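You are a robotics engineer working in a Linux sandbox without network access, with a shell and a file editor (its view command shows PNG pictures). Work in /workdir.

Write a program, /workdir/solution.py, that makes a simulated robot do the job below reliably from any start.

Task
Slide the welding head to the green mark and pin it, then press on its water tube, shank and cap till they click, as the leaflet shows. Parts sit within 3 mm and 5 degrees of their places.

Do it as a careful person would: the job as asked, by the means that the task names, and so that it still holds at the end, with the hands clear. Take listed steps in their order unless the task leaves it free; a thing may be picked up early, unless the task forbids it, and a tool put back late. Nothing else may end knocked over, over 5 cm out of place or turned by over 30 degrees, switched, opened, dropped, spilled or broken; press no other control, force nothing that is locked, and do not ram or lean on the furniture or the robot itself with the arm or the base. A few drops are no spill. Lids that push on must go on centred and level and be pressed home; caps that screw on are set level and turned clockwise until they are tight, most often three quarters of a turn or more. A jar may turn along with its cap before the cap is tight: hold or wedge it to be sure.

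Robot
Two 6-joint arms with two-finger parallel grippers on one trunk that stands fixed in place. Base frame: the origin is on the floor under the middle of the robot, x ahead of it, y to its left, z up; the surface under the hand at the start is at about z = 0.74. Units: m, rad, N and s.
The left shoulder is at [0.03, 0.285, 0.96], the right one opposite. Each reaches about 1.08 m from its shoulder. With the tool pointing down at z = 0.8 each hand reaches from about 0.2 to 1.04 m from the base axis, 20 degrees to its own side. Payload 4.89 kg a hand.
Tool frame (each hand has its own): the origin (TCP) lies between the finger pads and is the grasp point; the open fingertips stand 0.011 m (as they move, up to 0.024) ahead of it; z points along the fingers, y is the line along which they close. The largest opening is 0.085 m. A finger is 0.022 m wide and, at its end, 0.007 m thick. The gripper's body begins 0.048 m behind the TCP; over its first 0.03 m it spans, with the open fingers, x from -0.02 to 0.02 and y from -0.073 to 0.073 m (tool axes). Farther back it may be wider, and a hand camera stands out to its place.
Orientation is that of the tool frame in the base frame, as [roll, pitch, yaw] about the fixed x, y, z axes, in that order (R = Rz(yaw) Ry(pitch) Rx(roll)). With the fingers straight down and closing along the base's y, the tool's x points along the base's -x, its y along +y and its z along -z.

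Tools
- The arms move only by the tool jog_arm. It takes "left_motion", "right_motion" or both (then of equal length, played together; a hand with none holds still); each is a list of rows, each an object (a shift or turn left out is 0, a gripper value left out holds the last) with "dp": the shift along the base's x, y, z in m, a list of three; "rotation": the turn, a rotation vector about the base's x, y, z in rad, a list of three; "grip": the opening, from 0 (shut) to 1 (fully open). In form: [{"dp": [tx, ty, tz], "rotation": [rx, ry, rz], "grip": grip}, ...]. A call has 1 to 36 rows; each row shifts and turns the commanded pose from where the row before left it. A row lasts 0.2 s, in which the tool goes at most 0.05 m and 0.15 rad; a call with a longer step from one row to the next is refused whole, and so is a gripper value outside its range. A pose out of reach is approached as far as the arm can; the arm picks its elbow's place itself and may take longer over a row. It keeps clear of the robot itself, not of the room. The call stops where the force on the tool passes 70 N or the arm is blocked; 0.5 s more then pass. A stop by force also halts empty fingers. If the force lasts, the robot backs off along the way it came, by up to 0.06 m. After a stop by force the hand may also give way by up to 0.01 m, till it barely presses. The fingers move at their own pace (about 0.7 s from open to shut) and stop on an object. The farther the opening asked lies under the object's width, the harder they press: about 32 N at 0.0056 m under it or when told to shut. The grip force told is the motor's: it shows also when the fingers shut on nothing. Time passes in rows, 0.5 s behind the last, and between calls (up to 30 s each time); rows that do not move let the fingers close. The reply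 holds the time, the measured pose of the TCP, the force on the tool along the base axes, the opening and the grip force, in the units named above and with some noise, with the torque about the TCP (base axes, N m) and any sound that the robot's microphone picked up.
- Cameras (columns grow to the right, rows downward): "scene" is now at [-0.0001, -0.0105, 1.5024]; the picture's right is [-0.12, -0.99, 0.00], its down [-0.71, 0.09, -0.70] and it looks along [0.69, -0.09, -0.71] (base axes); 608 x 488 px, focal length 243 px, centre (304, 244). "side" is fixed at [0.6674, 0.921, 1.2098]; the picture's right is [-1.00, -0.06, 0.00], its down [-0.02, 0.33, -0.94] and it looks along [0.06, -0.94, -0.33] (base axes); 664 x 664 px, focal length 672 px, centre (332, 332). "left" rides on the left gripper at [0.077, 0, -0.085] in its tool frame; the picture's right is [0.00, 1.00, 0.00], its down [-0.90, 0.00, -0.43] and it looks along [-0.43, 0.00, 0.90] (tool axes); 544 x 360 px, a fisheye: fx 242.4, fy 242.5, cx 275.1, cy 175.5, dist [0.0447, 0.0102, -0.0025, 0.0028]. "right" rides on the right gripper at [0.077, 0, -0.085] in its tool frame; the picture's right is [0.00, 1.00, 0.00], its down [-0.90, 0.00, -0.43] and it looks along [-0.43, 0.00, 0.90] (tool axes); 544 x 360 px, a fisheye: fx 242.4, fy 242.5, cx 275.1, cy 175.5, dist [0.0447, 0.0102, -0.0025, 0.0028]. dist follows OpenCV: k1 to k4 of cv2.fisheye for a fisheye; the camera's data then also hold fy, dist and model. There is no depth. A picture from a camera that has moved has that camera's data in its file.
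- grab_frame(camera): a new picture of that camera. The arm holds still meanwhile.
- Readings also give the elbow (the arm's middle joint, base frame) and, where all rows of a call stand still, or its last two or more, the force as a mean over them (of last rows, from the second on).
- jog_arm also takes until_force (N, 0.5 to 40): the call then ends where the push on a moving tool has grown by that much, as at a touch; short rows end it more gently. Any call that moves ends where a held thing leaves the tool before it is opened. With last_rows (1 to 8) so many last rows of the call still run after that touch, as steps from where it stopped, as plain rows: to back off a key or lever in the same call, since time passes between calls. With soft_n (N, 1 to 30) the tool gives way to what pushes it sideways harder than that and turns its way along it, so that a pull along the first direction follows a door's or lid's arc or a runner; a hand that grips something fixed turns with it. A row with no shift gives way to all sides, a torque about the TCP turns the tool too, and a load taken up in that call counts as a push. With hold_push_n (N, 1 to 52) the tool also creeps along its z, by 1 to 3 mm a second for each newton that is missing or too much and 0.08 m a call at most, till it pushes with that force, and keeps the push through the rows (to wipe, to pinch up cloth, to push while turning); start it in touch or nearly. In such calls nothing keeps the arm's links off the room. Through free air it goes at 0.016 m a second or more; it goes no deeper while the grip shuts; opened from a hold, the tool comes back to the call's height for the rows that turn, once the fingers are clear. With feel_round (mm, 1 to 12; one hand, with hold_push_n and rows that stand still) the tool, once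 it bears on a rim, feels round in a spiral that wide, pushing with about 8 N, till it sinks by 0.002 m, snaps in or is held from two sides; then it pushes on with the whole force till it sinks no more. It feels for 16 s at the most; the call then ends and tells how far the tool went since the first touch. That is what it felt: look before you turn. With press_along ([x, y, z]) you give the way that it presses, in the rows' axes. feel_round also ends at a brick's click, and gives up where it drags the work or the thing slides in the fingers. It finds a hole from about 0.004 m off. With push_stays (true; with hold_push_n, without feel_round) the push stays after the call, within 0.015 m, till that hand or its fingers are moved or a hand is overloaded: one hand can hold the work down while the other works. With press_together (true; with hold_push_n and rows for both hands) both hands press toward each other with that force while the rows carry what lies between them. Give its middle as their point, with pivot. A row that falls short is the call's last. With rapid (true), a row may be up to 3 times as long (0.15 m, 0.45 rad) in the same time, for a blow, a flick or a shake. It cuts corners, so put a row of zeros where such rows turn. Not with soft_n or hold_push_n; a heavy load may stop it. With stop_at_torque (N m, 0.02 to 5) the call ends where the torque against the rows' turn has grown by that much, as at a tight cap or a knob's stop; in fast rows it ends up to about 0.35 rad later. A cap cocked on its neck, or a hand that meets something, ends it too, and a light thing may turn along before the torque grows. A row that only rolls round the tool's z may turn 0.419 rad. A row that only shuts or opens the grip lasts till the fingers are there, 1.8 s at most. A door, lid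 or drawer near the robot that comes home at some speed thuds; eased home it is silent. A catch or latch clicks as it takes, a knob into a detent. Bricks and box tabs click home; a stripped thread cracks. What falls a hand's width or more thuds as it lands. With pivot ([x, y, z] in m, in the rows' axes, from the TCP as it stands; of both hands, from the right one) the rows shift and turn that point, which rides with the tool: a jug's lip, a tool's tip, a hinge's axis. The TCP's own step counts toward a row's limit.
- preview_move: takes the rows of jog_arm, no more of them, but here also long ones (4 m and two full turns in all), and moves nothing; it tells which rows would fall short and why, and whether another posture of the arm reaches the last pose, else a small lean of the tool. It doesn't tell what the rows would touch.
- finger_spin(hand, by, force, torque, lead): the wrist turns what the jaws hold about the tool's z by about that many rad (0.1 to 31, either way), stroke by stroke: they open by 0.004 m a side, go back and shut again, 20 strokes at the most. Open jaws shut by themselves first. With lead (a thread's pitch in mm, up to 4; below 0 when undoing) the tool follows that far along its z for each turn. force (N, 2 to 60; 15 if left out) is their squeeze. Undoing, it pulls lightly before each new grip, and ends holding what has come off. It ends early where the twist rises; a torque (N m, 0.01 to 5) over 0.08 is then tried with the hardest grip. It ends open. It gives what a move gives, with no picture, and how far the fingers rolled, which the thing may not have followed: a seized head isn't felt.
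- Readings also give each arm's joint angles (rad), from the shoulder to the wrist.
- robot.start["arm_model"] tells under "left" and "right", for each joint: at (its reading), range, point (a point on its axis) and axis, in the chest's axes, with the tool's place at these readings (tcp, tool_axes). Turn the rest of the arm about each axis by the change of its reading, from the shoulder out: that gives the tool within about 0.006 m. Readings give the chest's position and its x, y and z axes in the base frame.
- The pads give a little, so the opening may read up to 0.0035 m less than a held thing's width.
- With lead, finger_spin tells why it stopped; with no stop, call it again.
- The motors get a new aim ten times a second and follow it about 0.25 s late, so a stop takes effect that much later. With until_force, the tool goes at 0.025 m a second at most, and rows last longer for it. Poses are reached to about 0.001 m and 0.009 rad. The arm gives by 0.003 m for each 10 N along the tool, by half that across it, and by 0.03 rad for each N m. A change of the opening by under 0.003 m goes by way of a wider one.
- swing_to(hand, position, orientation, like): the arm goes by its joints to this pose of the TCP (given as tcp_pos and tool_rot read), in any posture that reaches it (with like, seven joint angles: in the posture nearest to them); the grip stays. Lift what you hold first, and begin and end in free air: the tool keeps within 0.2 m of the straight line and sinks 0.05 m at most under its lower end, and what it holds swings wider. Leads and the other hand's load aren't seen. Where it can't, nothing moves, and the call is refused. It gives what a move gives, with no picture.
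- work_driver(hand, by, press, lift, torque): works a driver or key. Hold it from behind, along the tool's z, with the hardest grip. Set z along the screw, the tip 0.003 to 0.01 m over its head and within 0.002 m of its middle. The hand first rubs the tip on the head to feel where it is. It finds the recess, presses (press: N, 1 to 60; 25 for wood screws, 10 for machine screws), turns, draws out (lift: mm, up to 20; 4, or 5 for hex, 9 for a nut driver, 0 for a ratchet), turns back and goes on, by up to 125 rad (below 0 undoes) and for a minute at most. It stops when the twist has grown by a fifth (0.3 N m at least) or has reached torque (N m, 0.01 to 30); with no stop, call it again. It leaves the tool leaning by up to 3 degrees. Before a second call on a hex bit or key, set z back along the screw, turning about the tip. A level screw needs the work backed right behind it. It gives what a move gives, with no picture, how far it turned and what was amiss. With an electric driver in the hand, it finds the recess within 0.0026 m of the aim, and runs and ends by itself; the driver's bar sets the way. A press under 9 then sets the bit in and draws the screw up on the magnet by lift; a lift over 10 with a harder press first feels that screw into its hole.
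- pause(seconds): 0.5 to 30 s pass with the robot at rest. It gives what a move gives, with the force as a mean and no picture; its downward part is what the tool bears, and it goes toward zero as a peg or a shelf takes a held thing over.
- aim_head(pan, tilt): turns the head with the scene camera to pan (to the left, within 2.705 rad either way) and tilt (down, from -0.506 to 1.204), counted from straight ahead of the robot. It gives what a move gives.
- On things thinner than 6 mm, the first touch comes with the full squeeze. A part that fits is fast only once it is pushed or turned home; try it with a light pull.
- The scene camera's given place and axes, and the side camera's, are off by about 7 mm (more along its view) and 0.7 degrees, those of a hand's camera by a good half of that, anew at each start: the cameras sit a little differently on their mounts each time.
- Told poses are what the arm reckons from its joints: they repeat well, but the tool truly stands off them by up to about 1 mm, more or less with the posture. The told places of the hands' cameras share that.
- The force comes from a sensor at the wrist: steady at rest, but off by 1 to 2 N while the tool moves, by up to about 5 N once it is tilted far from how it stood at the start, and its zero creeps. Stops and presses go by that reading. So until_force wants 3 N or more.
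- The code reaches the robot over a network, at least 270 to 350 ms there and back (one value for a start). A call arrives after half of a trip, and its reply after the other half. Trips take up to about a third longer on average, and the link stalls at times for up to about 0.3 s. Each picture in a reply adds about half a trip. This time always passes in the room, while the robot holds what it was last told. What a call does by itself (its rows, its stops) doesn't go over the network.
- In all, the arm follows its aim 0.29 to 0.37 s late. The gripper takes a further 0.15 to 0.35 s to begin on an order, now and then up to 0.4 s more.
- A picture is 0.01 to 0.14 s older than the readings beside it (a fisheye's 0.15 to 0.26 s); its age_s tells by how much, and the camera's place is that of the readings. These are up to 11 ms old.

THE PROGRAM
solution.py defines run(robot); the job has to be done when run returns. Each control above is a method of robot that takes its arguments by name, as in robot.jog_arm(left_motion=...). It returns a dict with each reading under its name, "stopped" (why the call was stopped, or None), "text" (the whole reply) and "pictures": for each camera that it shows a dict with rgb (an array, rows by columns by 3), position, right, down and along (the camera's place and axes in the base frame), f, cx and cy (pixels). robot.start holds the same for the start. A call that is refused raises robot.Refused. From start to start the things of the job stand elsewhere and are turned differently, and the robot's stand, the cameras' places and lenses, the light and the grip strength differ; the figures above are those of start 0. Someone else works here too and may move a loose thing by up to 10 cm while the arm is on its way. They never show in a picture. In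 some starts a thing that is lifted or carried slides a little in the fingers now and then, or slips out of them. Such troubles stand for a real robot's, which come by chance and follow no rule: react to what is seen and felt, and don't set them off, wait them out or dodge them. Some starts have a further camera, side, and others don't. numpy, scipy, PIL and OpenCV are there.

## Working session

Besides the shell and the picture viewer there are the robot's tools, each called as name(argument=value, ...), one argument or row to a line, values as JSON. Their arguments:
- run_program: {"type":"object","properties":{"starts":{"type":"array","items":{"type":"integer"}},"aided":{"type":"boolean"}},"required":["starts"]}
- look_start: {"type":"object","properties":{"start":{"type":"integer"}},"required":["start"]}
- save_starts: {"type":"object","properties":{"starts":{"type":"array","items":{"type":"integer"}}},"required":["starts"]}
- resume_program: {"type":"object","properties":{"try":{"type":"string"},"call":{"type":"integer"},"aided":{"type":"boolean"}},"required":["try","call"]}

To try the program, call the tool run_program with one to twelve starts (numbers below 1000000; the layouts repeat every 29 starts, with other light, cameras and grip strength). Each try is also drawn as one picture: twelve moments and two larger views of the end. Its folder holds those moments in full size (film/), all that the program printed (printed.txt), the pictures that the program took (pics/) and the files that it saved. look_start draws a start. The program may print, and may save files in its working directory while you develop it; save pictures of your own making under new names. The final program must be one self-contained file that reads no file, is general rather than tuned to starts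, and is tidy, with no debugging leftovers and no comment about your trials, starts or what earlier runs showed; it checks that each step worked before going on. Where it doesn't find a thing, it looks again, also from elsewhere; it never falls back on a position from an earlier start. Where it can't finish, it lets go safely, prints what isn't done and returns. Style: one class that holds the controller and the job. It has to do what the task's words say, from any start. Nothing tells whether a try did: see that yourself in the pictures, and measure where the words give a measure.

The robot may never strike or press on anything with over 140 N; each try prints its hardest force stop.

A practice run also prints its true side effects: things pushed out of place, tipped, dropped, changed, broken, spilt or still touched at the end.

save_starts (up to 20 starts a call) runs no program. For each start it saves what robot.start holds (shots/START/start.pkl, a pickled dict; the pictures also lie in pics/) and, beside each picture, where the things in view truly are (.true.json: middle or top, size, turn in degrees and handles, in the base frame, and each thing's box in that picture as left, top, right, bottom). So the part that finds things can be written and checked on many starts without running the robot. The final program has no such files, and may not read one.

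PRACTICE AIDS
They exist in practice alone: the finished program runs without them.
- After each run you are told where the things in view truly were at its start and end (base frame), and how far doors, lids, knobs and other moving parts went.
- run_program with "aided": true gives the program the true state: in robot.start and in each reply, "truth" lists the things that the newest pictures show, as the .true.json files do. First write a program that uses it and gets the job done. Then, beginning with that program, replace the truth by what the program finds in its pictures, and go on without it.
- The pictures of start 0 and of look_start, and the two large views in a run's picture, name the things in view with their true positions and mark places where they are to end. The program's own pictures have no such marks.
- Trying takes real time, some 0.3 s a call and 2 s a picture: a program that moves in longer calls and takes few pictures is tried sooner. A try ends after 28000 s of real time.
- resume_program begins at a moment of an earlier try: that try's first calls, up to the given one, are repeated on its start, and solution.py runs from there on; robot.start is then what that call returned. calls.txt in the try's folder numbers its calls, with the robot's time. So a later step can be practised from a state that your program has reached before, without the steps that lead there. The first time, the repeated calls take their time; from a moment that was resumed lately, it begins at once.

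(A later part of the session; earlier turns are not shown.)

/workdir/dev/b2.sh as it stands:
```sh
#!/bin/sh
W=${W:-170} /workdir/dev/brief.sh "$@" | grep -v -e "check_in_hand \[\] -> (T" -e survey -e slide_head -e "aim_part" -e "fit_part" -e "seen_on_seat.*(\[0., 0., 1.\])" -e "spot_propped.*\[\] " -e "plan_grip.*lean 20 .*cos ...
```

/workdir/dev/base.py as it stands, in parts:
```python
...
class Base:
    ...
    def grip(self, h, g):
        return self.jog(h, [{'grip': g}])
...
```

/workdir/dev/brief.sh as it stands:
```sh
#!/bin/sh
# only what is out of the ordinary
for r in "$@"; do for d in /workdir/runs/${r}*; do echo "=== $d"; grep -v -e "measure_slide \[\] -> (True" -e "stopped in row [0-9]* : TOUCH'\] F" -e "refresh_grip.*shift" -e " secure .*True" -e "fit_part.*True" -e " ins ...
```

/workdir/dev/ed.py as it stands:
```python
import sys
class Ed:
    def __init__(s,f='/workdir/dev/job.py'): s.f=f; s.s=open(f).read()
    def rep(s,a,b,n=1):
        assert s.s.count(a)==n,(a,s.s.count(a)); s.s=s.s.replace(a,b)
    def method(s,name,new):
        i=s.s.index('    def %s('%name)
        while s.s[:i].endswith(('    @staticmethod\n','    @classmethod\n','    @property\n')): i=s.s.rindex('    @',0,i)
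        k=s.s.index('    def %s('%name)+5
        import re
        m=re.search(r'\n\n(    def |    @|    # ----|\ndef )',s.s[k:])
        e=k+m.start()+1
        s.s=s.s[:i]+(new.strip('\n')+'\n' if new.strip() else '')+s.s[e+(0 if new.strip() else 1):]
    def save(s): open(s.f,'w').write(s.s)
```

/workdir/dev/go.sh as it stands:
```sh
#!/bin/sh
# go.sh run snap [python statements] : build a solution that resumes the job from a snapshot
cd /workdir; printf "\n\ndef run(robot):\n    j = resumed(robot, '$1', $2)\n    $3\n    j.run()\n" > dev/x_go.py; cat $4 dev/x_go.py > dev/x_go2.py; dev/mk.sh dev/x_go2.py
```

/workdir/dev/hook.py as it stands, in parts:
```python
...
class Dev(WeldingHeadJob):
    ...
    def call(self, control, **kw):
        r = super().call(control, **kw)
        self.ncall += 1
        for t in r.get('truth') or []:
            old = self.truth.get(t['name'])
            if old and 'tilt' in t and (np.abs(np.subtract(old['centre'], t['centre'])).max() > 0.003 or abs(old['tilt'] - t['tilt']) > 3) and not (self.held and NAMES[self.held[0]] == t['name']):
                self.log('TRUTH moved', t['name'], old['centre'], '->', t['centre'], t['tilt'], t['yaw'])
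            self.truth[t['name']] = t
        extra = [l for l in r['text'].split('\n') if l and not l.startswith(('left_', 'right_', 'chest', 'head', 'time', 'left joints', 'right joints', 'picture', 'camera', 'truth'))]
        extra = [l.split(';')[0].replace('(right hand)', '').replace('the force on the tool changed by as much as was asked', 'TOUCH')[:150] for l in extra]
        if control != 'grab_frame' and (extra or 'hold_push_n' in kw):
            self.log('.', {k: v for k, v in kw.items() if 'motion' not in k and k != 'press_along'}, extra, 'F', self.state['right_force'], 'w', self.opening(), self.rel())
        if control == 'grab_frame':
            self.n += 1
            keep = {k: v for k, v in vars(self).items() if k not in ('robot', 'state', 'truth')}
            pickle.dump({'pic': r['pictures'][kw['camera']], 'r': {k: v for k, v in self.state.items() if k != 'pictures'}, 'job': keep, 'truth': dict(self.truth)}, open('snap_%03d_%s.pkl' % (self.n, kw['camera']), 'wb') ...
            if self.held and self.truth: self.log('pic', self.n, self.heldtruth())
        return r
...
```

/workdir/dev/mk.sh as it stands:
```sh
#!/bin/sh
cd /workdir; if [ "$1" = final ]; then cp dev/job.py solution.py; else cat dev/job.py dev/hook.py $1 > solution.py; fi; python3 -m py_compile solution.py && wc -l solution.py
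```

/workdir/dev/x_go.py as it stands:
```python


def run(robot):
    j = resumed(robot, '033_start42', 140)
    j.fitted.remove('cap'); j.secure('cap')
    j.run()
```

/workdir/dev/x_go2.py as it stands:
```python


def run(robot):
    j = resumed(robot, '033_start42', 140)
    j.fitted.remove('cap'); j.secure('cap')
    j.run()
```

```bash
cd /workdir/dev; cut -c1-170 ../runs/036_start42/log.txt; ./go.sh 033_start44 126 "j.loose['cap'] = (j.on_head([-5, -37, 40]), UP)" /dev/null; sed -n '407p' ../runs/033_start44/calls.txt
```

```text
 978.6 c447     seen_on_seat ['cap'] -> (array([0.7664, 0.0515, 0.8886]), array([0., 0., 1.])) (pic 141, cpu 0.1)
 989.7 c449      . {'until_force': 4} ['stopped in row 33 : TOUCH'] F [-0.4, 0.8, 1.3] w 0.0 
 991.4 c450      . {'until_force': 4} ['stopped in row 5 : TOUCH'] F [0.0, 0.4, 1.4] w 0.0 
 994.0 c451      . {'hold_push_n': 16} [] F [-2.3, -0.7, 16.2] w 0.0 
 996.4 c452     press_top ['cap'] -> 0.0004204930165236931 (pic 141, cpu 0.0)
 996.4 c452      plan_grip ['shank'] -> fit head 24 lean 20 h 38 open 44 w 24 cost 0.2 (pic 141, cpu 0.0)
1006.3 c456       . {} ['heard: snap'] F [0.4, -3.2, 0.9] w 0.024 
1008.5 c457       . {'hold_push_n': 12} [] F [-2.1, -5.0, 10.9] w 0.024 foot-seat [ 0.3 -0.   0. ]
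1014.3 c460      pick ['shank'] -> (False, 0.0356, 0.0, None) (pic 141, cpu 0.0)
1018.0 c463      seen_on_seat ['cap'] -> (array([0.7664, 0.0515, 0.8886]), array([0., 0., 1.])) (pic 142, cpu 0.1)
1018.0 c463     fit_part ['shank'] -> True (pic 142, cpu 0.1)
1934 solution.py
407 902.3 s grab_frame
```

resume_program(
  try="runs/033_start44",
  call=407,
  aided=true,
)

```text
start 44: the program ran to its end; ended at 1583 s after 253 calls; force stops 0; side effects: none; picture: runs/037_start44/film.png
truly, at the start (base frame, m): locking pin middle [0.822, -0.179, 0.773], turned -105.0 degrees; brass water tube middle [0.736, -0.301, 0.78], turned -90.0 degrees; copper shank middle [0.909, -0.165, 0.788], turned 48.0 degrees; copper tip cap middle [0.573, -0.199, 0.75], turned -101.0 degrees; welding head middle [0.765, 0.075, 0.792], slid to 0.0 (shut 0.0, open 0.05); grey parts holder middle [0.736, -0.301, 0.752], turned -90.0 degrees
truly, at the end (base frame, m): locking pin middle [0.743, -0.095, 0.777], turned 79.0 degrees; brass water tube middle [0.765, -0.049, 0.834], turned -98.0 degrees; copper shank middle [0.765, -0.049, 0.85], turned 31.0 degrees; copper tip cap middle [0.765, -0.049, 0.899], turned -141.0 degrees; grey parts holder middle [0.736, -0.299, 0.752], turned -90.0 degrees
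truly, parts that move: welding head slides from 0 (shut) to 50 (open) mm: 0 at the start, -2.2 to 50.3 on the way, 49.2 at the end
Done: the head is pinned at the mark, and tube, shank and cap have clicked home.
```

```bash
cd /workdir/dev; W=190 ./b2.sh 037_start44 | grep -v spot_propped | head -70
```

```text
=== /workdir/runs/037_start44
 926.0 c419 plan_grip ['cap'] -> LIFT head 42 lean 15 h 7 open 44 w 16 cost 8.4 #131
 947.2 c425 follow_part ['cap'] -> LOST #133
 950.0 c426 pick ['cap'] -> (False, 0.0444, 0.2, None) #133
 973.8 c439 plan_grip ['cap'] -> None #138
 973.8 c439 plan_drag ['cap'] -> None #138
 973.8 c439 plan_grip ['cap'] -> LIFT head -104 lean -15 h 7 open 37 w 16 cost 11.2 #138
 973.8 c439 plan_drag ['cap'] -> cost 13.8 head 51 lean 60 shift [ 5. -50.] #138
 998.1 c441 follow_part ['cap'] -> LOST #139
 998.1 c441 pick ['cap'] -> (False, 0.0372, 0.1, None) #139
1024.4 c454 plan_grip ['cap'] -> LIFT head 48 lean 15 h 7 open 44 w 16 cost 11.5 #144
1024.4 c454 plan_drag ['cap'] -> None #144
1039.9 c456 follow_part ['cap'] -> LOST #145
1039.9 c456 pick ['cap'] -> (False, 0.0437, 0.1, None) #145
1063.9 c469 plan_grip ['cap'] -> None #150
1063.9 c469 plan_drag ['cap'] -> None #150
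1063.9 c469 plan_grip ['cap'] -> fit head 66 lean 20 h 7 open 36 w 16 cost 5.3 #150
1094.2 c474 pick ['cap'] -> (False, 0.0364, 0.1, None) #151
1118.0 c487 plan_grip ['cap'] -> None #156
1118.0 c487 plan_drag ['cap'] -> None #156
1118.0 c487 plan_grip ['cap'] -> LIFT head 51 lean 15 h 7 open 38 w 16 cost 13.8 #156
1118.0 c487 plan_drag ['cap'] -> cost 15.3 head 96 lean 60 shift [ 5. -50.] #156
1146.3 c491 follow_part ['cap'] -> LOST #158
1149.2 c492 pick ['cap'] -> (False, 0.0376, 0.1, None) #158
1172.5 c505 plan_grip ['cap'] -> LIFT head 42 lean 15 h 7 open 36 w 16 cost 21.2 #163
1172.5 c505 plan_drag ['cap'] -> cost 14.8 head 87 lean 60 shift [ -3. -50.] #163
1207.2 c512 drag ['cap'] -> [ 0.7582 -0.1465 0.8879 1.5188 1.051 ] #163
1230.6 c524 plan_grip ['cap'] -> None #168
1230.6 c524 plan_drag ['cap'] -> cost 15.3 head -51 lean -60 shift [ -5. -50.] #168
1255.6 c531 drag ['cap'] -> [ 0.7649 -0.142 0.8909 -0.889 -1.044 ] #168
1278.1 c543 plan_grip ['cap'] -> None #173
1278.1 c543 plan_drag ['cap'] -> cost 16.9 head 34 lean 60 shift [ 28. -41.] #173
1305.5 c547 TRUTH moved copper tip cap [0.761, -0.084, 0.789] -> [0.762, -0.084, 0.789] 109 127.0
1307.0 c548 TRUTH moved copper tip cap [0.762, -0.084, 0.789] -> [0.762, -0.083, 0.789] 105 133.0
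1312.4 c550 TRUTH moved copper tip cap [0.762, -0.083, 0.788] -> [0.772, -0.095, 0.789] 117 142.0
1314.6 c551 drag ['cap'] -> [ 0.7782 -0.1318 0.8872 0.5931 1.0471] #173
1339.2 c564 plan_grip ['cap'] -> None #178
1339.2 c564 plan_drag ['cap'] -> cost 10.1 head 57 lean 15 shift [-27. -42.] #178
1363.8 c568 TRUTH moved copper tip cap [0.772, -0.095, 0.789] -> [0.776, -0.092, 0.788] 90 127.0
1373.2 c572 drag ['cap'] -> [ 0.7475 -0.1309 0.89 0.9932 0.265 ] #178
1397.1 c585 plan_grip ['cap'] -> LIFT head 118 lean 15 h 10.0 open 40 w 20 cost 13.5 #183
1397.1 c585 plan_drag ['cap'] -> cost 12.2 head 28 lean 45 shift [-14. -48.] #183
1423.9 c591 TRUTH moved copper tip cap [0.776, -0.092, 0.788] -> [0.742, -0.123, 0.771] 117 -69.0
1426.0 c592 drag ['cap'] -> [ 0.7564 -0.1413 0.8885 0.497 0.787 ] #183
1448.2 c604 plan_grip ['cap'] -> None #188
1448.2 c604 plan_drag ['cap'] -> cost 10.6 head 13 lean 0 shift [-49. -12.] #188
1470.6 c609 TRUTH moved copper tip cap [0.742, -0.123, 0.771] -> [0.739, -0.129, 0.77] 90 -74.0
1473.0 c610 drag ['cap'] -> [ 0.6915 -0.1331 0.8831 0.2316 0.002 ] #188
1495.8 c623 plan_grip ['cap'] -> LIFT head 104 lean 0 h 10.0 open 32 w 20 cost 10.6 #193
1495.8 c623 plan_drag ['cap'] -> cost 10.2 head 59 lean 0 shift [-48. -12.] #193
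1519.7 c628 TRUTH moved copper tip cap [0.738, -0.128, 0.77] -> [0.71, -0.137, 0.758] 0 -137.0
1522.0 c629 drag ['cap'] -> [ 0.6883 -0.1387 0.8832 1.0286 0.002 ] #193
1529.8 c634 plan_grip ['cap'] -> fit head 4 lean 0 h 4.5 open 28 w 16 cost 3.3 #195
1568.9 c653 push_home [] -> (True, 'foot-seat [-0.3 -0.5 0.4]') #198
```

```bash
cd /workdir/dev; cat > p16.py <<'EOF'
from ed import Ed
e = Ed()
e.rep('''        """Moves the planned grip along with the part by a new picture; tells whether the part is still there."""
''', '''        """Moves the planned grip along with the part by a new picture; tells whether the part is still there.

        A part that hardly shows is taken to be there once it has been found at that place for the second time.
        """
''')
e.rep('''np.linalg.norm(shift) > limit:
            return False
''', '''np.linalg.norm(shift) > limit:
            return sum(np.linalg.norm((tried - grip.pose)[:3]) < 0.03 for tried in self.tried_poses) > 1
''')
e.rep('goes[name] <= 16', 'goes[name] <= 30')
e.save()
EOF
python3 p16.py; cat sab.py; cat sab2.py; ./mk.sh dev/sab2.py
```

```text
_rng = np.random.default_rng()
_left = {'pin': 1, 'tube': 1, 'shank': 1, 'cap': 2}
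_jog = WeldingHeadJob.jog
def _sabotaged(self, hand, rows, **o):
    if hand == 'right' and self.held and not o and len(rows) > 8 and _left[self.held[0]] > 0 and _rng.random() < 0.85:
        _left[self.held[0]] -= 1
        k = int(_rng.integers(1, len(rows) - 3))
        rows = [dict(r) for r in rows]
        rows[k]['grip'] = (self.opening() + 0.004) / 0.085
        rows[k + 3]['grip'] = 0
        self.log('SABOTAGE', self.held[0], 'row', k, 'of', len(rows))
    return _jog(self, hand, rows, **o)
Dev.jog = _sabotaged


_rng = np.random.default_rng()
_left = {'pin': 2, 'tube': 0, 'shank': 1, 'cap': 1}
_jog = WeldingHeadJob.jog
_check = Dev.check_in_hand
def _checked(self, view):
    self.armed = True
    return _check(self, view)
Dev.check_in_hand = _checked
Dev.armed = False
def _sabotaged(self, hand, rows, **o):
    if hand == 'right' and self.held and not o and self.armed and len(rows) > 3:
        self.armed = False
        if _left[self.held[0]] > 0:
            _left[self.held[0]] -= 1
            rows = [dict(r) for r in rows] + [{}, {}, {}, {}]
            k = int(_rng.integers(0, len(rows) - 4))
            rows[k]['grip'] = (self.opening() + 0.004) / 0.085
            rows[k + 3]['grip'] = 0
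            self.log('SABOTAGE', self.held[0], 'row', k, 'of', len(rows))
    return _jog(self, hand, rows, **o)
Dev.jog = _sabotaged
1954 solution.py
```

run_program(
  starts=[59,60,61,62,64,66],
  aided=true,
)

```text
start 59: the program ran to its end; ended at 1041 s after 467 calls; force stops 1, the hardest at 70 N; side effects: none; picture: runs/038_start59/film.png
truly, at the start (base frame, m): locking pin middle [0.974, -0.218, 0.765], turned 29.0 degrees; brass water tube middle [0.778, -0.335, 0.78], turned -96.0 degrees; copper shank middle [0.631, -0.157, 0.788], turned -35.0 degrees; copper tip cap middle [0.657, -0.235, 0.75], turned 51.0 degrees; welding head middle [0.815, 0.075, 0.792], slid to 0.0 (shut 0.0, open 0.05); grey parts holder middle [0.778, -0.335, 0.752], turned -96.0 degrees
truly, at the end (base frame, m): locking pin middle [0.565, -0.103, 0.752], turned -58.0 degrees; brass water tube middle [0.815, -0.053, 0.834], turned -104.0 degrees; copper shank middle [0.815, -0.053, 0.85], turned 180.0 degrees; copper tip cap middle [0.81, -0.088, 0.79], turned 25.0 degrees
truly, parts that move: welding head slides from 0 (shut) to 50 (open) mm: 0 at the start, 0 to 53.1 on the way, 53.1 at the end
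Stopped: the cap was not found. Not done: cap.

start 60: the program ran to its end; ended at 1646 s after 631 calls; force stops 0; side effects: none; picture: runs/038_start60/film.png
truly, at the start (base frame, m): locking pin middle [0.719, -0.305, 0.765], turned 108.0 degrees; brass water tube middle [0.643, -0.195, 0.78], turned -85.0 degrees; copper shank middle [0.948, -0.049, 0.788], turned -30.0 degrees; copper tip cap middle [0.863, -0.206, 0.75], turned -58.0 degrees; grey parts holder middle [0.643, -0.195, 0.752], turned -85.0 degrees; welding head middle [0.765, 0.174, 0.792], slid to 0.0 (shut 0.0, open 0.05)
truly, at the end (base frame, m): locking pin middle [0.743, 0.005, 0.777], turned 79.0 degrees; brass water tube middle [0.765, 0.051, 0.834], turned -105.0 degrees; copper shank middle [0.765, 0.051, 0.85], turned 60.0 degrees; copper tip cap middle [0.765, 0.051, 0.899], turned -75.0 degrees; grey parts holder middle [0.643, -0.195, 0.752], turned -84.0 degrees
truly, parts that move: welding head slides from 0 (shut) to 50 (open) mm: 0 at the start, -0.1 to 50.9 on the way, 49.2 at the end
Done: the head is pinned at the mark, and tube, shank and cap have clicked home.

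start 61: the program ran to its end; ended at 469 s after 202 calls; force stops 0; side effects: none; picture: runs/038_start61/film.png
truly, at the start (base frame, m): locking pin middle [0.672, -0.26, 0.765], turned -164.0 degrees; brass water tube middle [0.769, -0.282, 0.78], turned -84.0 degrees; copper shank middle [0.88, -0.173, 0.788], turned -70.0 degrees; copper tip cap middle [0.859, -0.232, 0.75], turned -32.0 degrees; welding head middle [0.765, 0.074, 0.792], slid to 0.0 (shut 0.0, open 0.05); grey parts holder middle [0.769, -0.282, 0.752], turned -84.0 degrees
truly, at the end (base frame, m): locking pin middle [0.743, -0.095, 0.776], turned -123.0 degrees; brass water tube middle [0.765, -0.051, 0.834], turned -97.0 degrees; copper shank middle [0.765, -0.051, 0.85], turned 120.0 degrees; copper tip cap middle [0.765, -0.051, 0.899], turned -47.0 degrees; grey parts holder middle [0.769, -0.282, 0.752], turned -84.0 degrees
truly, parts that move: welding head slides from 0 (shut) to 50 (open) mm: 0 at the start, -0.8 to 50.9 on the way, 50.5 at the end
Done: the head is pinned at the mark, and tube, shank and cap have clicked home.

start 62: the program ran to its end; ended at 990 s after 394 calls; force stops 0; side effects: none; picture: runs/038_start62/film.png
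truly, at the start (base frame, m): locking pin middle [0.898, 0.031, 0.765], turned -67.0 degrees; brass water tube middle [0.815, -0.203, 0.78], turned -125.0 degrees; copper shank middle [0.612, -0.194, 0.788], turned -146.0 degrees; copper tip cap middle [0.597, -0.043, 0.75], turned -57.0 degrees; welding head middle [0.765, 0.174, 0.792], slid to 0.0 (shut 0.0, open 0.05); grey parts holder middle [0.815, -0.203, 0.752], turned -125.0 degrees
truly, at the end (base frame, m): locking pin middle [0.743, 0.005, 0.777], turned -81.0 degrees; brass water tube middle [0.765, 0.051, 0.834], turned -143.0 degrees; copper shank middle [0.765, 0.051, 0.85], turned 59.0 degrees; copper tip cap middle [0.765, 0.051, 0.899], turned -30.0 degrees
truly, parts that move: welding head slides from 0 (shut) to 50 (open) mm: 0 at the start, 0 to 50.9 on the way, 49.1 at the end
Done: the head is pinned at the mark, and tube, shank and cap have clicked home.

start 64: the program ran to its end; ended at 570 s after 272 calls; force stops 0; side effects: wh cap on the floor; picture: runs/038_start64/film.png
truly, at the start (base frame, m): locking pin middle [0.559, -0.164, 0.765], turned -2.0 degrees; brass water tube middle [0.69, -0.206, 0.78], turned -86.0 degrees; copper shank middle [0.82, -0.14, 0.788], turned 18.0 degrees; copper tip cap middle [0.682, -0.32, 0.75], turned -82.0 degrees; welding head middle [0.665, 0.175, 0.792], slid to 0.0 (shut 0.0, open 0.05)
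truly, at the end (base frame, m): locking pin middle [0.643, 0.005, 0.777], turned 12.0 degrees; brass water tube middle [0.665, 0.051, 0.834], turned -105.0 degrees; copper shank middle [0.665, 0.051, 0.85], turned 119.0 degrees; copper tip cap middle [0.222, 0.387, 0.008], turned 127.0 degrees; grey parts holder middle [0.69, -0.205, 0.752], turned -86.0 degrees
truly, parts that move: welding head slides from 0 (shut) to 50 (open) mm: 0 at the start, -0.9 to 51.1 on the way, 49.1 at the end
Stopped: the cap was not found. Not done: cap.

start 66: the program ran to its end; ended at 480 s after 208 calls; force stops 0; side effects: none; picture: runs/038_start66/film.png
truly, at the start (base frame, m): locking pin middle [0.629, -0.162, 0.765], turned 177.0 degrees; brass water tube middle [0.658, -0.138, 0.78], turned -64.0 degrees; copper shank middle [0.908, -0.111, 0.788], turned 165.0 degrees; copper tip cap middle [0.8, -0.123, 0.75], turned -24.0 degrees; grey parts holder middle [0.658, -0.138, 0.752], turned -64.0 degrees
truly, at the end (base frame, m): locking pin middle [0.793, 0.005, 0.776], turned -170.0 degrees; brass water tube middle [0.815, 0.05, 0.834], turned -89.0 degrees; copper shank middle [0.815, 0.05, 0.85], turned 59.0 degrees; copper tip cap middle [0.815, 0.05, 0.899], turned 17.0 degrees; grey parts holder middle [0.658, -0.138, 0.752], turned -64.0 degrees
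truly, parts that move: welding head slides from 0 (shut) to 50 (open) mm: 0 at the start, -0.3 to 50.8 on the way, 50.2 at the end
Done: the head is pinned at the mark, and tube, shank and cap have clicked home.
```

```bash
cd /workdir/dev; W=200 ./b2.sh 038_start59 | grep -v spot_propped | head -100
```

```text
=== /workdir/runs/038_start59
 91.4 c42 SABOTAGE pin row 0 of 11
 96.3 c43 . {} ['heard: thud'] F [-0.3, -1.2, 0.3] w 0.0 foot-seat [ 0.2 0.3 49.1]
 108.2 c50 seen_on_seat ['pin'] -> None #19
 161.0 c74 plan_grip ['pin'] -> LIFT head 47 lean -15 h 39 open 43 w 23 cost 3.7 #29
 211.8 c88 set_down [] -> None #31
 235.6 c101 plan_grip ['pin'] -> fit head -111 lean -41 h 39 open 43 w 23 cost 1.7 #36
 266.2 c111 measure_slide [] -> (False, [3], ([ 0.816 , -0.0504, 0.7388, -0.0036]), (-0.0005)) #39
 266.2 c111 SABOTAGE pin row 6 of 11
 285.9 c119 TRUTH moved locking pin [0.793, -0.096, 0.784] -> [0.793, -0.095, 0.776] 0 -79.0
 290.7 c121 press_top ['pin'] -> 0.0012520509469411412 #40
 336.7 c145 push_home [] -> (True, 'foot-seat [ 0.2 -0.7 -0.4]') #45
 372.0 c163 SABOTAGE shank row 5 of 15
 388.7 c170 seen_on_seat ['shank'] -> None #54
 435.6 c193 plan_grip ['shank'] -> LIFT head 8 lean 0 h 45 open 45 w 24 cost 3.0 #64
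 474.8 c207 set_down [] -> None #66
 498.2 c220 plan_grip ['shank'] -> fit head -118 lean -43 h 38 open 44 w 24 cost 1.3 #71
 551.6 c242 push_home [] -> (True, 'foot-seat [ 0.3 -0.4 0.1]') #74
 588.4 c261 SABOTAGE cap row 3 of 9
 604.3 c269 seen_on_seat ['cap'] -> None #83
 627.5 c281 plan_grip ['cap'] -> LIFT head 18 lean 30 h 7 open 31 w 16 cost 12.0 #88
 627.5 c281 plan_drag ['cap'] -> None #88
 642.7 c283 follow_part ['cap'] -> LOST #89
 642.7 c283 pick ['cap'] -> (False, 0.0308, 0.0, None) #89
 664.7 c296 inspect ['cap'] -> (False, ' holder [ 0.7792 -0.3341 0.7394 1.4566]') #94
 763.8 c349 plan_grip ['cap'] -> LIFT head 19 lean 15 h 7 open 29 w 16 cost 17.3 #117
 763.8 c349 plan_drag ['cap'] -> cost 11.7 head 89 lean 0 shift [-50. 1.] #117
 790.9 c354 . {'until_force': 15} ['stops so far: 1, the hardest at 70 N', 'the force on the tool passed its limit at 70 N (the readings are from after the stop)'] F [1.0, 0.2, 3.0]
 793.0 c355 . {} ['stops so far: 1, the hardest at 70 N'] F [0.0, -0.2, -1.0] w 0.0 
 793.0 c355 drag ['cap'] -> [ 0.8033 -0.0885 0.8954 1.5616 0.003 ] #117
 794.2 c356 . {} ['stops so far: 1, the hardest at 70 N'] F [-0.4, 0.1, -0.2] w 0.0 
 797.9 c357 . {} ['stops so far: 1, the hardest at 70 N'] F [-0.1, -0.7, -0.4] w 0.0852 
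 801.2 c359 . {} ['stops so far: 1, the hardest at 70 N'] F [-0.4, -0.5, 0.8] w 0.0852 
 803.7 c361 . {} ['stops so far: 1, the hardest at 70 N'] F [-0.5, -0.5, -0.4] w 0.0852 
 805.8 c362 . {} ['stops so far: 1, the hardest at 70 N'] F [-0.4, 0.2, -0.2] w 0.0852 
 807.4 c364 . {} ['stops so far: 1, the hardest at 70 N'] F [-0.3, -0.2, 0.1] w 0.0852 
 810.9 c365 . {} ['stops so far: 1, the hardest at 70 N'] F [-0.2, 0.1, 0.5] w 0.0852 
 816.5 c367 . {} ['stops so far: 1, the hardest at 70 N'] F [-0.5, -0.2, 0.4] w 0.0852 
 816.5 c368 plan_grip ['cap'] -> LIFT head 21 lean 15 h 7 open 32 w 16 cost 15.2 #122
 816.5 c368 plan_drag ['cap'] -> None #122
 831.1 c369 . {} ['stops so far: 1, the hardest at 70 N'] F [-0.7, -1.0, -0.3] w 0.032 
 840.2 c374 . {} ['stops so far: 1, the hardest at 70 N'] F [-0.3, -1.4, -0.6] w 0.032 
 840.2 c374 pick ['cap'] -> (False, 0.032, 0.1, None) #123
 841.4 c375 . {} ['stops so far: 1, the hardest at 70 N'] F [-0.5, -1.0, 0.0] w 0.032 
 843.7 c376 . {} ['stops so far: 1, the hardest at 70 N'] F [-0.6, -0.7, 0.6] w 0.0852 
 847.0 c378 . {} ['stops so far: 1, the hardest at 70 N'] F [-0.6, -0.3, 0.7] w 0.0852 
 849.5 c380 . {} ['stops so far: 1, the hardest at 70 N'] F [-0.4, -0.4, -0.1] w 0.0852 
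 851.6 c381 . {} ['stops so far: 1, the hardest at 70 N'] F [-0.2, 0.0, 0.0] w 0.0852 
 855.2 c383 . {} ['stops so far: 1, the hardest at 70 N'] F [-0.7, 0.0, 0.1] w 0.0852 
 856.8 c385 . {} ['stops so far: 1, the hardest at 70 N'] F [-0.1, 0.1, -0.7] w 0.0852 
 861.9 c386 . {} ['stops so far: 1, the hardest at 70 N'] F [-0.3, 0.7, 0.9] w 0.0852 
 861.9 c387 plan_grip ['cap'] -> LIFT head 40 lean 15 h 7 open 41 w 16 cost 7.8 #128
 875.5 c388 . {} ['stops so far: 1, the hardest at 70 N'] F [-0.4, -0.5, 0.8] w 0.0411 
 879.8 c390 . {'until_force': 6} ['stops so far: 1, the hardest at 70 N'] F [-0.8, -0.6, 0.5] w 0.0411 
 882.0 c392 . {'until_force': 5} ['stops so far: 1, the hardest at 70 N'] F [-1.3, -0.7, 0.3] w 0.0411 
 883.6 c393 . {} ['stops so far: 1, the hardest at 70 N'] F [-9.6, 5.5, 3.4] w 0.0228 
 885.8 c394 TRUTH moved locking pin [0.793, -0.096, 0.777] -> [0.794, -0.099, 0.799] 2 -83.0
 885.8 c394 . {} ['stops so far: 1, the hardest at 70 N'] F [-6.3, 1.2, -2.2] w 0.0228 foot-seat [-12.6 -42.3 -63.4]
 894.3 c395 TRUTH moved locking pin [0.794, -0.099, 0.799] -> [0.562, -0.103, 0.763] 29 -87.0
 894.3 c395 . {} ['stops so far: 1, the hardest at 70 N'] F [-5.5, -3.0, 14.9] w 0.0224 foot-seat [-255.8 -55.5 -96.5]
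 894.3 c395 travel [] -> FAILED [ 0.5499 -0.1098 0.7854 0.5646 0.7 ] at [ 0.5506 -0.1109 0.7935 0.5546 0.723 ] #130
 897.4 c396 TRUTH moved locking pin [0.562, -0.103, 0.763] -> [0.567, -0.101, 0.75] 76 -67.0
 900.2 c398 TRUTH moved locking pin [0.568, -0.101, 0.75] -> [0.565, -0.103, 0.752] 90 -58.0
 900.2 c398 . {} ['stops so far: 1, the hardest at 70 N'] F [-1.0, -1.8, 0.3] w 0.0337 foot-seat [-254.6 -55.3 -119.7]
 902.1 c399 . {} ['stops so far: 1, the hardest at 70 N'] F [-0.9, -2.2, 0.0] w 0.0337 
 903.8 c400 . {} ['stops so far: 1, the hardest at 70 N'] F [-1.4, -2.3, -0.5] w 0.0337 
 903.8 c400 set_down [] -> None #130
 904.9 c401 . {} ['stops so far: 1, the hardest at 70 N'] F [-1.1, -2.3, -0.6] w 0.0337 
 907.2 c402 . {} ['stops so far: 1, the hardest at 70 N'] F [0.0, -1.2, 0.0] w 0.0852 
 910.6 c404 . {} ['stops so far: 1, the hardest at 70 N'] F [-0.9, 0.0, 0.5] w 0.0852 
 913.1 c406 . {} ['stops so far: 1, the hardest at 70 N'] F [-0.4, -0.4, 0.0] w 0.0852 
 915.6 c407 . {} ['stops so far: 1, the hardest at 70 N'] F [-0.3, 0.7, -0.3] w 0.0852 
 917.2 c409 . {} ['stops so far: 1, the hardest at 70 N'] F [-0.1, 0.7, 0.1] w 0.0852 
 920.9 c410 . {} ['stops so far: 1, the hardest at 70 N'] F [-0.5, -0.4, -0.5] w 0.0852 
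 926.5 c412 . {} ['stops so far: 1, the hardest at 70 N'] F [-0.5, 0.1, 0.4] w 0.0852 
 926.5 c413 inspect ['cap'] -> (False, ' holder [ 0.7792 -0.3341 0.7394 1.4566]') #135
 939.6 c414 . {} ['stops so far: 1, the hardest at 70 N'] F [-0.4, 0.4, -0.1] w 0.0852 
 942.3 c415 . {} ['stops so far: 1, the hardest at 70 N'] F [-0.6, -0.3, 0.4] w 0.0852 
 945.6 c417 . {} ['stops so far: 1, the hardest at 70 N'] F [-0.5, -0.5, 0.1] w 0.0852 
 949.3 c419 . {} ['stops so far: 1, the hardest at 70 N'] F [0.1, -0.3, -0.1] w 0.0852 
 953.4 c421 . {} ['stops so far: 1, the hardest at 70 N'] F [-0.1, -0.3, 0.3] w 0.0852 
 958.1 c423 . {} ['stops so far: 1, the hardest at 70 N'] F [0.1, -0.9, 0.0] w 0.0852 
 962.1 c425 . {} ['stops so far: 1, the hardest at 70 N'] F [-0.4, -1.0, 0.5] w 0.0852 
 964.3 c427 . {} ['stops so far: 1, the hardest at 70 N'] F [-0.8, -1.0, 0.1] w 0.0852 
 967.6 c428 . {} ['stops so far: 1, the hardest at 70 N'] F [0.5, -0.4, 0.0] w 0.0852 
 972.4 c430 . {} ['stops so far: 1, the hardest at 70 N'] F [-0.8, -0.7, -0.1] w 0.0852 
 977.2 c432 . {} ['stops so far: 1, the hardest at 70 N'] F [-0.6, -0.9, 1.4] w 0.0852 
 980.5 c434 . {} ['stops so far: 1, the hardest at 70 N'] F [-0.9, -0.8, 0.1] w 0.0852 
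 985.1 c436 . {} ['stops so far: 1, the hardest at 70 N'] F [-0.2, 1.2, 0.6] w 0.0852 
 988.0 c438 . {} ['stops so far: 1, the hardest at 70 N'] F [-0.3, 0.0, 0.3] w 0.0852 
 991.7 c440 . {} ['stops so far: 1, the hardest at 70 N'] F [0.1, 1.1, 0.5] w 0.0852 
 995.7 c442 . {} ['stops so far: 1, the hardest at 70 N'] F [-0.4, -0.9, -0.1] w 0.0852 
 997.7 c444 . {} ['stops so far: 1, the hardest at 70 N'] F [-0.1, -0.6, -0.3] w 0.0852 
1000.4 c445 . {} ['stops so far: 1, the hardest at 70 N'] F [0.2, 0.5, 0.3] w 0.0852 
1004.0 c447 . {} ['stops so far: 1, the hardest at 70 N'] F [-0.8, -0.8, 0.1] w 0.0852 
1006.1 c449 . {} ['stops so far: 1, the hardest at 70 N'] F [-0.4, -0.8, -0.5] w 0.0852 
1009.0 c450 . {} ['stops so far: 1, the hardest at 70 N'] F [-0.1, 1.6, 0.9] w 0.0852 
1014.1 c452 . {} ['stops so far: 1, the hardest at 70 N'] F [-0.4, -0.3, 0.2] w 0.0852 
1016.5 c454 . {} ['stops so far: 1, the hardest at 70 N'] F [-0.4, 0.3, -0.2] w 0.0852 
1018.4 c455 . {} ['stops so far: 1, the hardest at 70 N'] F [-0.9, -0.6, 0.0] w 0.0852 
```

```bash
cd /workdir/dev; sed -i "s/'camera', 'truth'))\]/'camera', 'truth', 'stops so far'))]/" hook.py; W=150 ./b2.sh 038_start60 | grep -v -e spot_propped -e set_down | head -80
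```

```text
=== /workdir/runs/038_start60
 100.5 c40 SABOTAGE pin row 4 of 11
 117.9 c48 seen_on_seat ['pin'] -> None #18
 171.9 c72 plan_grip ['pin'] -> LIFT head 31 lean 0 h 39 open 43 w 23 cost 3.0 #28
 239.9 c99 plan_grip ['pin'] -> fit head 43 lean -41 h 39 open 43 w 23 cost 0.4 #35
 268.1 c109 measure_slide [] -> (False, [3], ([ 0.7656, 0.0495, 0.7397, -0.0029]), (0.0001)) #38
 268.1 c109 SABOTAGE pin row 0 of 11
 286.0 c117 seen_on_seat ['pin'] -> None #41
 310.9 c129 plan_grip ['pin'] -> LIFT head 58 lean 0 h 39 open 75 w 23 cost 5.4 #46
 330.4 c135 TRUTH moved locking pin [0.733, -0.019, 0.792] -> [0.73, -0.022, 0.791] 90 -178.0
 374.3 c155 plan_grip ['pin'] -> fit head 80 lean -40 h 39 open 43 w 23 cost 0.7 #53
 402.4 c165 measure_slide [] -> (False, [3], ([ 0.7656, 0.0495, 0.7397, -0.0029]), (0.0001)) #56
 435.5 c174 . {'hold_push_n': 8, 'feel_round': 4} ['went: [-0.0002, -0.0003, -0.0015]'] F [-0.1, -3.8, 9.2] w 0.0
 439.5 c176 push_home [] -> (True, 'foot-seat [-0.9 -0.6 -0.3]') #56
 498.1 c205 push_home [] -> (True, 'foot-seat [-0.3 -0.5 0.4]') #62
 537.6 c224 SABOTAGE shank row 1 of 15
 542.8 c225 . {} ['heard: thud'] F [-0.4, -0.9, 1.3] w 0.0 foot-seat [ 0.1 -0.1 86.4]
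 554.7 c231 seen_on_seat ['shank'] -> None #71
 604.7 c254 plan_grip ['shank'] -> None #81
 604.7 c254 plan_drag ['shank'] -> cost 10.3 head 39 lean 0 shift [-50. 5.] #81
 633.2 c260 drag ['shank'] -> [ 0.7243 -0.0269 0.8833 0.6776 0.004 ] #81
 656.6 c272 plan_grip ['shank'] -> None #86
 656.6 c272 plan_drag ['shank'] -> cost 10.3 head 39 lean 0 shift [-50. 5.] #86
 683.4 c277 TRUTH moved copper shank [0.77, -0.031, 0.775] -> [0.747, -0.028, 0.775] 93 -94.0
 685.6 c278 drag ['shank'] -> [ 0.7093 -0.0258 0.8828 0.6766 -0.005 ] #86
 709.0 c290 plan_grip ['shank'] -> None #91
 709.0 c290 plan_drag ['shank'] -> cost 10.6 head 39 lean 0 shift [-50. 5.] #91
 737.4 c296 drag ['shank'] -> [ 0.6867 -0.0219 0.8837 0.6896 0.002 ] #91
 762.8 c309 plan_grip ['shank'] -> None #96
 762.8 c309 plan_drag ['shank'] -> cost 10.6 head 40 lean 0 shift [-50. 4.] #96
 790.9 c315 drag ['shank'] -> [ 0.6989 -0.0263 0.8824 0.6916 -0.003 ] #96
 816.1 c328 plan_grip ['shank'] -> None #101
 816.1 c328 plan_drag ['shank'] -> cost 10.8 head -6 lean 0 shift [-50. 5.] #101
 843.2 c334 drag ['shank'] -> [ 0.6997 -0.0242 0.8825 -0.0976 0.002 ] #101
 867.3 c347 plan_grip ['shank'] -> None #106
 867.3 c347 plan_drag ['shank'] -> cost 10.8 head -6 lean 0 shift [-50. 5.] #106
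 900.6 c353 drag ['shank'] -> [ 0.6837 -0.0228 0.8823 -0.1046 0.002 ] #106
 924.2 c366 plan_grip ['shank'] -> None #111
 924.2 c366 plan_drag ['shank'] -> cost 10.9 head 39 lean -15 shift [-50. 5.] #111
 952.5 c372 drag ['shank'] -> [ 0.6952 -0.0275 0.8829 0.6782 -0.255 ] #111
 977.9 c385 plan_grip ['shank'] -> None #116
 977.9 c385 plan_drag ['shank'] -> cost 10.8 head 39 lean 15 shift [-50. 5.] #116
1006.1 c391 drag ['shank'] -> [ 0.7029 -0.0211 0.8827 0.6931 0.262 ] #116
1031.3 c404 plan_grip ['shank'] -> None #121
1031.3 c404 plan_drag ['shank'] -> cost 10.9 head 39 lean -15 shift [-50. 5.] #121
1065.9 c410 drag ['shank'] -> [ 0.6806 -0.0257 0.8828 0.6822 -0.262 ] #121
1090.4 c423 plan_grip ['shank'] -> None #126
1090.4 c423 plan_drag ['shank'] -> cost 11.0 head 84 lean 0 shift [-50. 5.] #126
1117.7 c428 TRUTH moved copper shank [0.744, -0.028, 0.775] -> [0.736, -0.028, 0.775] 94 -95.0
1120.0 c429 drag ['shank'] -> [ 0.6973 -0.0246 0.8833 1.4696 0.005 ] #126
1145.5 c442 plan_grip ['shank'] -> LIFT head 38 lean 45 h 60 open 77 w 24 cost 43.2 #131
1145.5 c442 plan_drag ['shank'] -> cost 10.7 head 38 lean 0 shift [-50. 6.] #131
1174.0 c448 drag ['shank'] -> [ 0.6763 -0.0225 0.8833 0.6736 0.002 ] #131
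1198.4 c461 plan_grip ['shank'] -> LIFT head 38 lean 45 h 60 open 77 w 24 cost 43.3 #136
1198.4 c461 plan_drag ['shank'] -> cost 10.9 head -7 lean 0 shift [-50. 6.] #136
1223.8 c466 TRUTH moved copper shank [0.736, -0.028, 0.774] -> [0.73, -0.028, 0.774] 94 -94.0
1226.1 c467 drag ['shank'] -> [ 0.6758 -0.0227 0.8832 -0.1136 -0. ] #136
1250.0 c480 plan_grip ['shank'] -> LIFT head 13 lean 45 h 60 open 54 w 24 cost 23.4 #141
1250.0 c480 plan_drag ['shank'] -> cost 11.1 head 38 lean 15 shift [-50. 6.] #141
1277.5 c486 drag ['shank'] -> [ 0.6881 -0.0201 0.8834 0.6667 0.264 ] #141
1301.9 c499 plan_grip ['shank'] -> LIFT head 12 lean 0 h 60 open 41 w 24 cost 18.8 #146
1301.9 c499 plan_drag ['shank'] -> cost 11.1 head 37 lean -15 shift [-50. 7.] #146
1330.8 c505 drag ['shank'] -> [ 0.665 -0.0228 0.8826 0.6586 -0.267 ] #146
1355.2 c518 plan_grip ['shank'] -> LIFT head 12 lean 0 h 60 open 46 w 24 cost 18.4 #151
1355.2 c518 plan_drag ['shank'] -> cost 10.9 head 37 lean 0 shift [-50. 7.] #151
1381.7 c523 TRUTH moved copper shank [0.728, -0.028, 0.774] -> [0.723, -0.027, 0.774] 97 -95.0
1384.2 c524 drag ['shank'] -> [ 0.6676 -0.0199 0.8827 0.6546 0.002 ] #151
1409.2 c537 plan_grip ['shank'] -> LIFT head -9 lean 0 h 60 open 37 w 24 cost 7.7 #156
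1427.6 c542 pick ['shank'] -> (False, 0.0363, 0.1, None) #157
1450.6 c554 plan_grip ['shank'] -> LIFT head 171 lean 0 h 60 open 37 w 24 cost 8.6 #162
1521.2 c580 plan_grip ['shank'] -> fit head 43 lean -43 h 38 open 44 w 24 cost 0.0 #169
1574.9 c601 push_home [] -> (True, 'foot-seat [ 0.2 -0.8 0.1]') #172
1614.0 c620 SABOTAGE cap row 4 of 9
1640.0 c629 press_top ['cap'] -> 0.00013050437134187742 #179
```

```bash
cd /workdir/dev; W=150 ./b2.sh 038_start62 | grep -v -e spot_propped -e set_down | head -50
```

```text
=== /workdir/runs/038_start62
 70.7 c29 plan_grip ['pin'] -> fit head 28 lean 10 h 39 open 43 w 23 cost 1.0 #11
 95.0 c39 SABOTAGE pin row 6 of 11
 115.3 c46 TRUTH moved locking pin [0.743, 0.004, 0.784] -> [0.743, 0.004, 0.777] 1 -82.0
 122.1 c49 press_top ['pin'] -> 0.0005483569331559135 #15
 169.3 c73 push_home [] -> (True, 'foot-seat [-0.1 -0.5 0.3]') #20
 207.8 c91 SABOTAGE shank row 5 of 15
 213.7 c92 . {} ['heard: thud'] F [-1.0, 0.0, 0.1] w 0.0 foot-seat [-0.1 -0.1 86.4]
 225.4 c98 seen_on_seat ['shank'] -> None #29
 274.0 c121 plan_grip ['shank'] -> LIFT head -3 lean 30 h 45 open 64 w 24 cost 38.8 #39
 274.0 c121 plan_drag ['shank'] -> cost 10.6 head 42 lean 0 shift [-37. -33.] #39
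 302.7 c127 TRUTH moved copper shank [0.809, -0.132, 0.753] -> [0.806, -0.136, 0.753] 93 -46.0
 305.3 c128 drag ['shank'] -> [ 0.7738 -0.1649 0.8836 0.7276 0.004 ] #39
 329.3 c140 plan_grip ['shank'] -> LIFT head -3 lean 30 h 45 open 64 w 24 cost 37.6 #44
 329.3 c140 plan_drag ['shank'] -> cost 10.7 head 42 lean 0 shift [-37. -33.] #44
 358.5 c146 TRUTH moved copper shank [0.806, -0.136, 0.753] -> [0.802, -0.141, 0.753] 93 -46.0
 361.2 c147 drag ['shank'] -> [ 0.7583 -0.1793 0.8835 0.7326 0.005 ] #44
 385.1 c159 plan_grip ['shank'] -> LIFT head -3 lean 30 h 45 open 64 w 24 cost 43.0 #49
 385.1 c159 plan_drag ['shank'] -> cost 10.8 head -3 lean 0 shift [-37. -33.] #49
 413.5 c165 TRUTH moved copper shank [0.802, -0.141, 0.753] -> [0.799, -0.143, 0.753] 93 -47.0
 416.1 c166 drag ['shank'] -> [ 0.7659 -0.1733 0.8836 -0.0546 0.002 ] #49
 438.5 c178 plan_grip ['shank'] -> LIFT head -3 lean 30 h 45 open 64 w 24 cost 37.7 #54
 438.5 c178 plan_drag ['shank'] -> cost 10.8 head -3 lean 0 shift [-37. -33.] #54
 469.2 c185 drag ['shank'] -> [ 0.7518 -0.1863 0.8835 -0.0616 -0.003 ] #54
 491.6 c197 plan_grip ['shank'] -> LIFT head 21 lean 30 h 60 open 41 w 24 cost 25.5 #59
 491.6 c197 plan_drag ['shank'] -> cost 10.8 head 41 lean 0 shift [-37. -33.] #59
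 520.5 c203 TRUTH moved copper shank [0.797, -0.145, 0.753] -> [0.795, -0.148, 0.753] 93 -46.0
 523.1 c204 drag ['shank'] -> [ 0.7495 -0.1866 0.8827 0.7296 -0.004 ] #59
 546.7 c216 plan_grip ['shank'] -> LIFT head 22 lean 30 h 60 open 41 w 24 cost 27.7 #64
 546.7 c216 plan_drag ['shank'] -> cost 11.1 head 42 lean -15 shift [-37. -33.] #64
 575.7 c222 TRUTH moved copper shank [0.795, -0.148, 0.753] -> [0.788, -0.154, 0.753] 93 -46.0
 578.3 c223 drag ['shank'] -> [ 0.7557 -0.1827 0.8829 0.7262 -0.263 ] #64
 602.4 c235 plan_grip ['shank'] -> LIFT head 22 lean 30 h 60 open 41 w 24 cost 30.9 #69
 602.4 c235 plan_drag ['shank'] -> cost 11.0 head 42 lean 0 shift [-37. -34.] #69
 631.0 c241 TRUTH moved copper shank [0.788, -0.154, 0.753] -> [0.786, -0.157, 0.753] 93 -46.0
 633.7 c242 drag ['shank'] -> [ 0.7432 -0.1966 0.8828 0.7366 -0.002 ] #69
 657.1 c254 plan_grip ['shank'] -> LIFT head 23 lean 30 h 60 open 41 w 24 cost 25.1 #74
 657.1 c254 plan_drag ['shank'] -> cost 11.1 head -2 lean 0 shift [-37. -34.] #74
 685.1 c260 TRUTH moved copper shank [0.786, -0.157, 0.753] -> [0.78, -0.163, 0.753] 93 -46.0
 687.7 c261 drag ['shank'] -> [ 0.7399 -0.1992 0.8829 -0.0406 -0.005 ] #74
 710.0 c273 plan_grip ['shank'] -> LIFT head 22 lean 30 h 60 open 41 w 24 cost 24.4 #79
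 710.0 c273 plan_drag ['shank'] -> cost 11.2 head 42 lean 0 shift [-50. 2.] #79
 738.3 c279 TRUTH moved copper shank [0.78, -0.163, 0.753] -> [0.774, -0.164, 0.753] 93 -46.0
 740.9 c280 drag ['shank'] -> [ 0.7213 -0.169 0.8832 0.7386 0. ] #79
 764.4 c292 plan_grip ['shank'] -> fit head -138 lean -43 h 54 open 32 w 24 cost 5.5 #84
 819.1 c312 push_home [] -> (True, 'foot-seat [ 1.2 -0.2 -1. ]') #87
 857.9 c331 SABOTAGE cap row 2 of 9
 862.7 c332 . {} ['heard: thud'] F [-0.4, 0.4, -0.3] w 0.0 foot-seat [ 0. 0. 30.4]
 863.9 c333 TRUTH moved copper tip cap [0.495, -0.248, 0.748] -> [0.447, -0.25, 0.748] 90 2.0
 875.3 c339 seen_on_seat ['cap'] -> None #96
```

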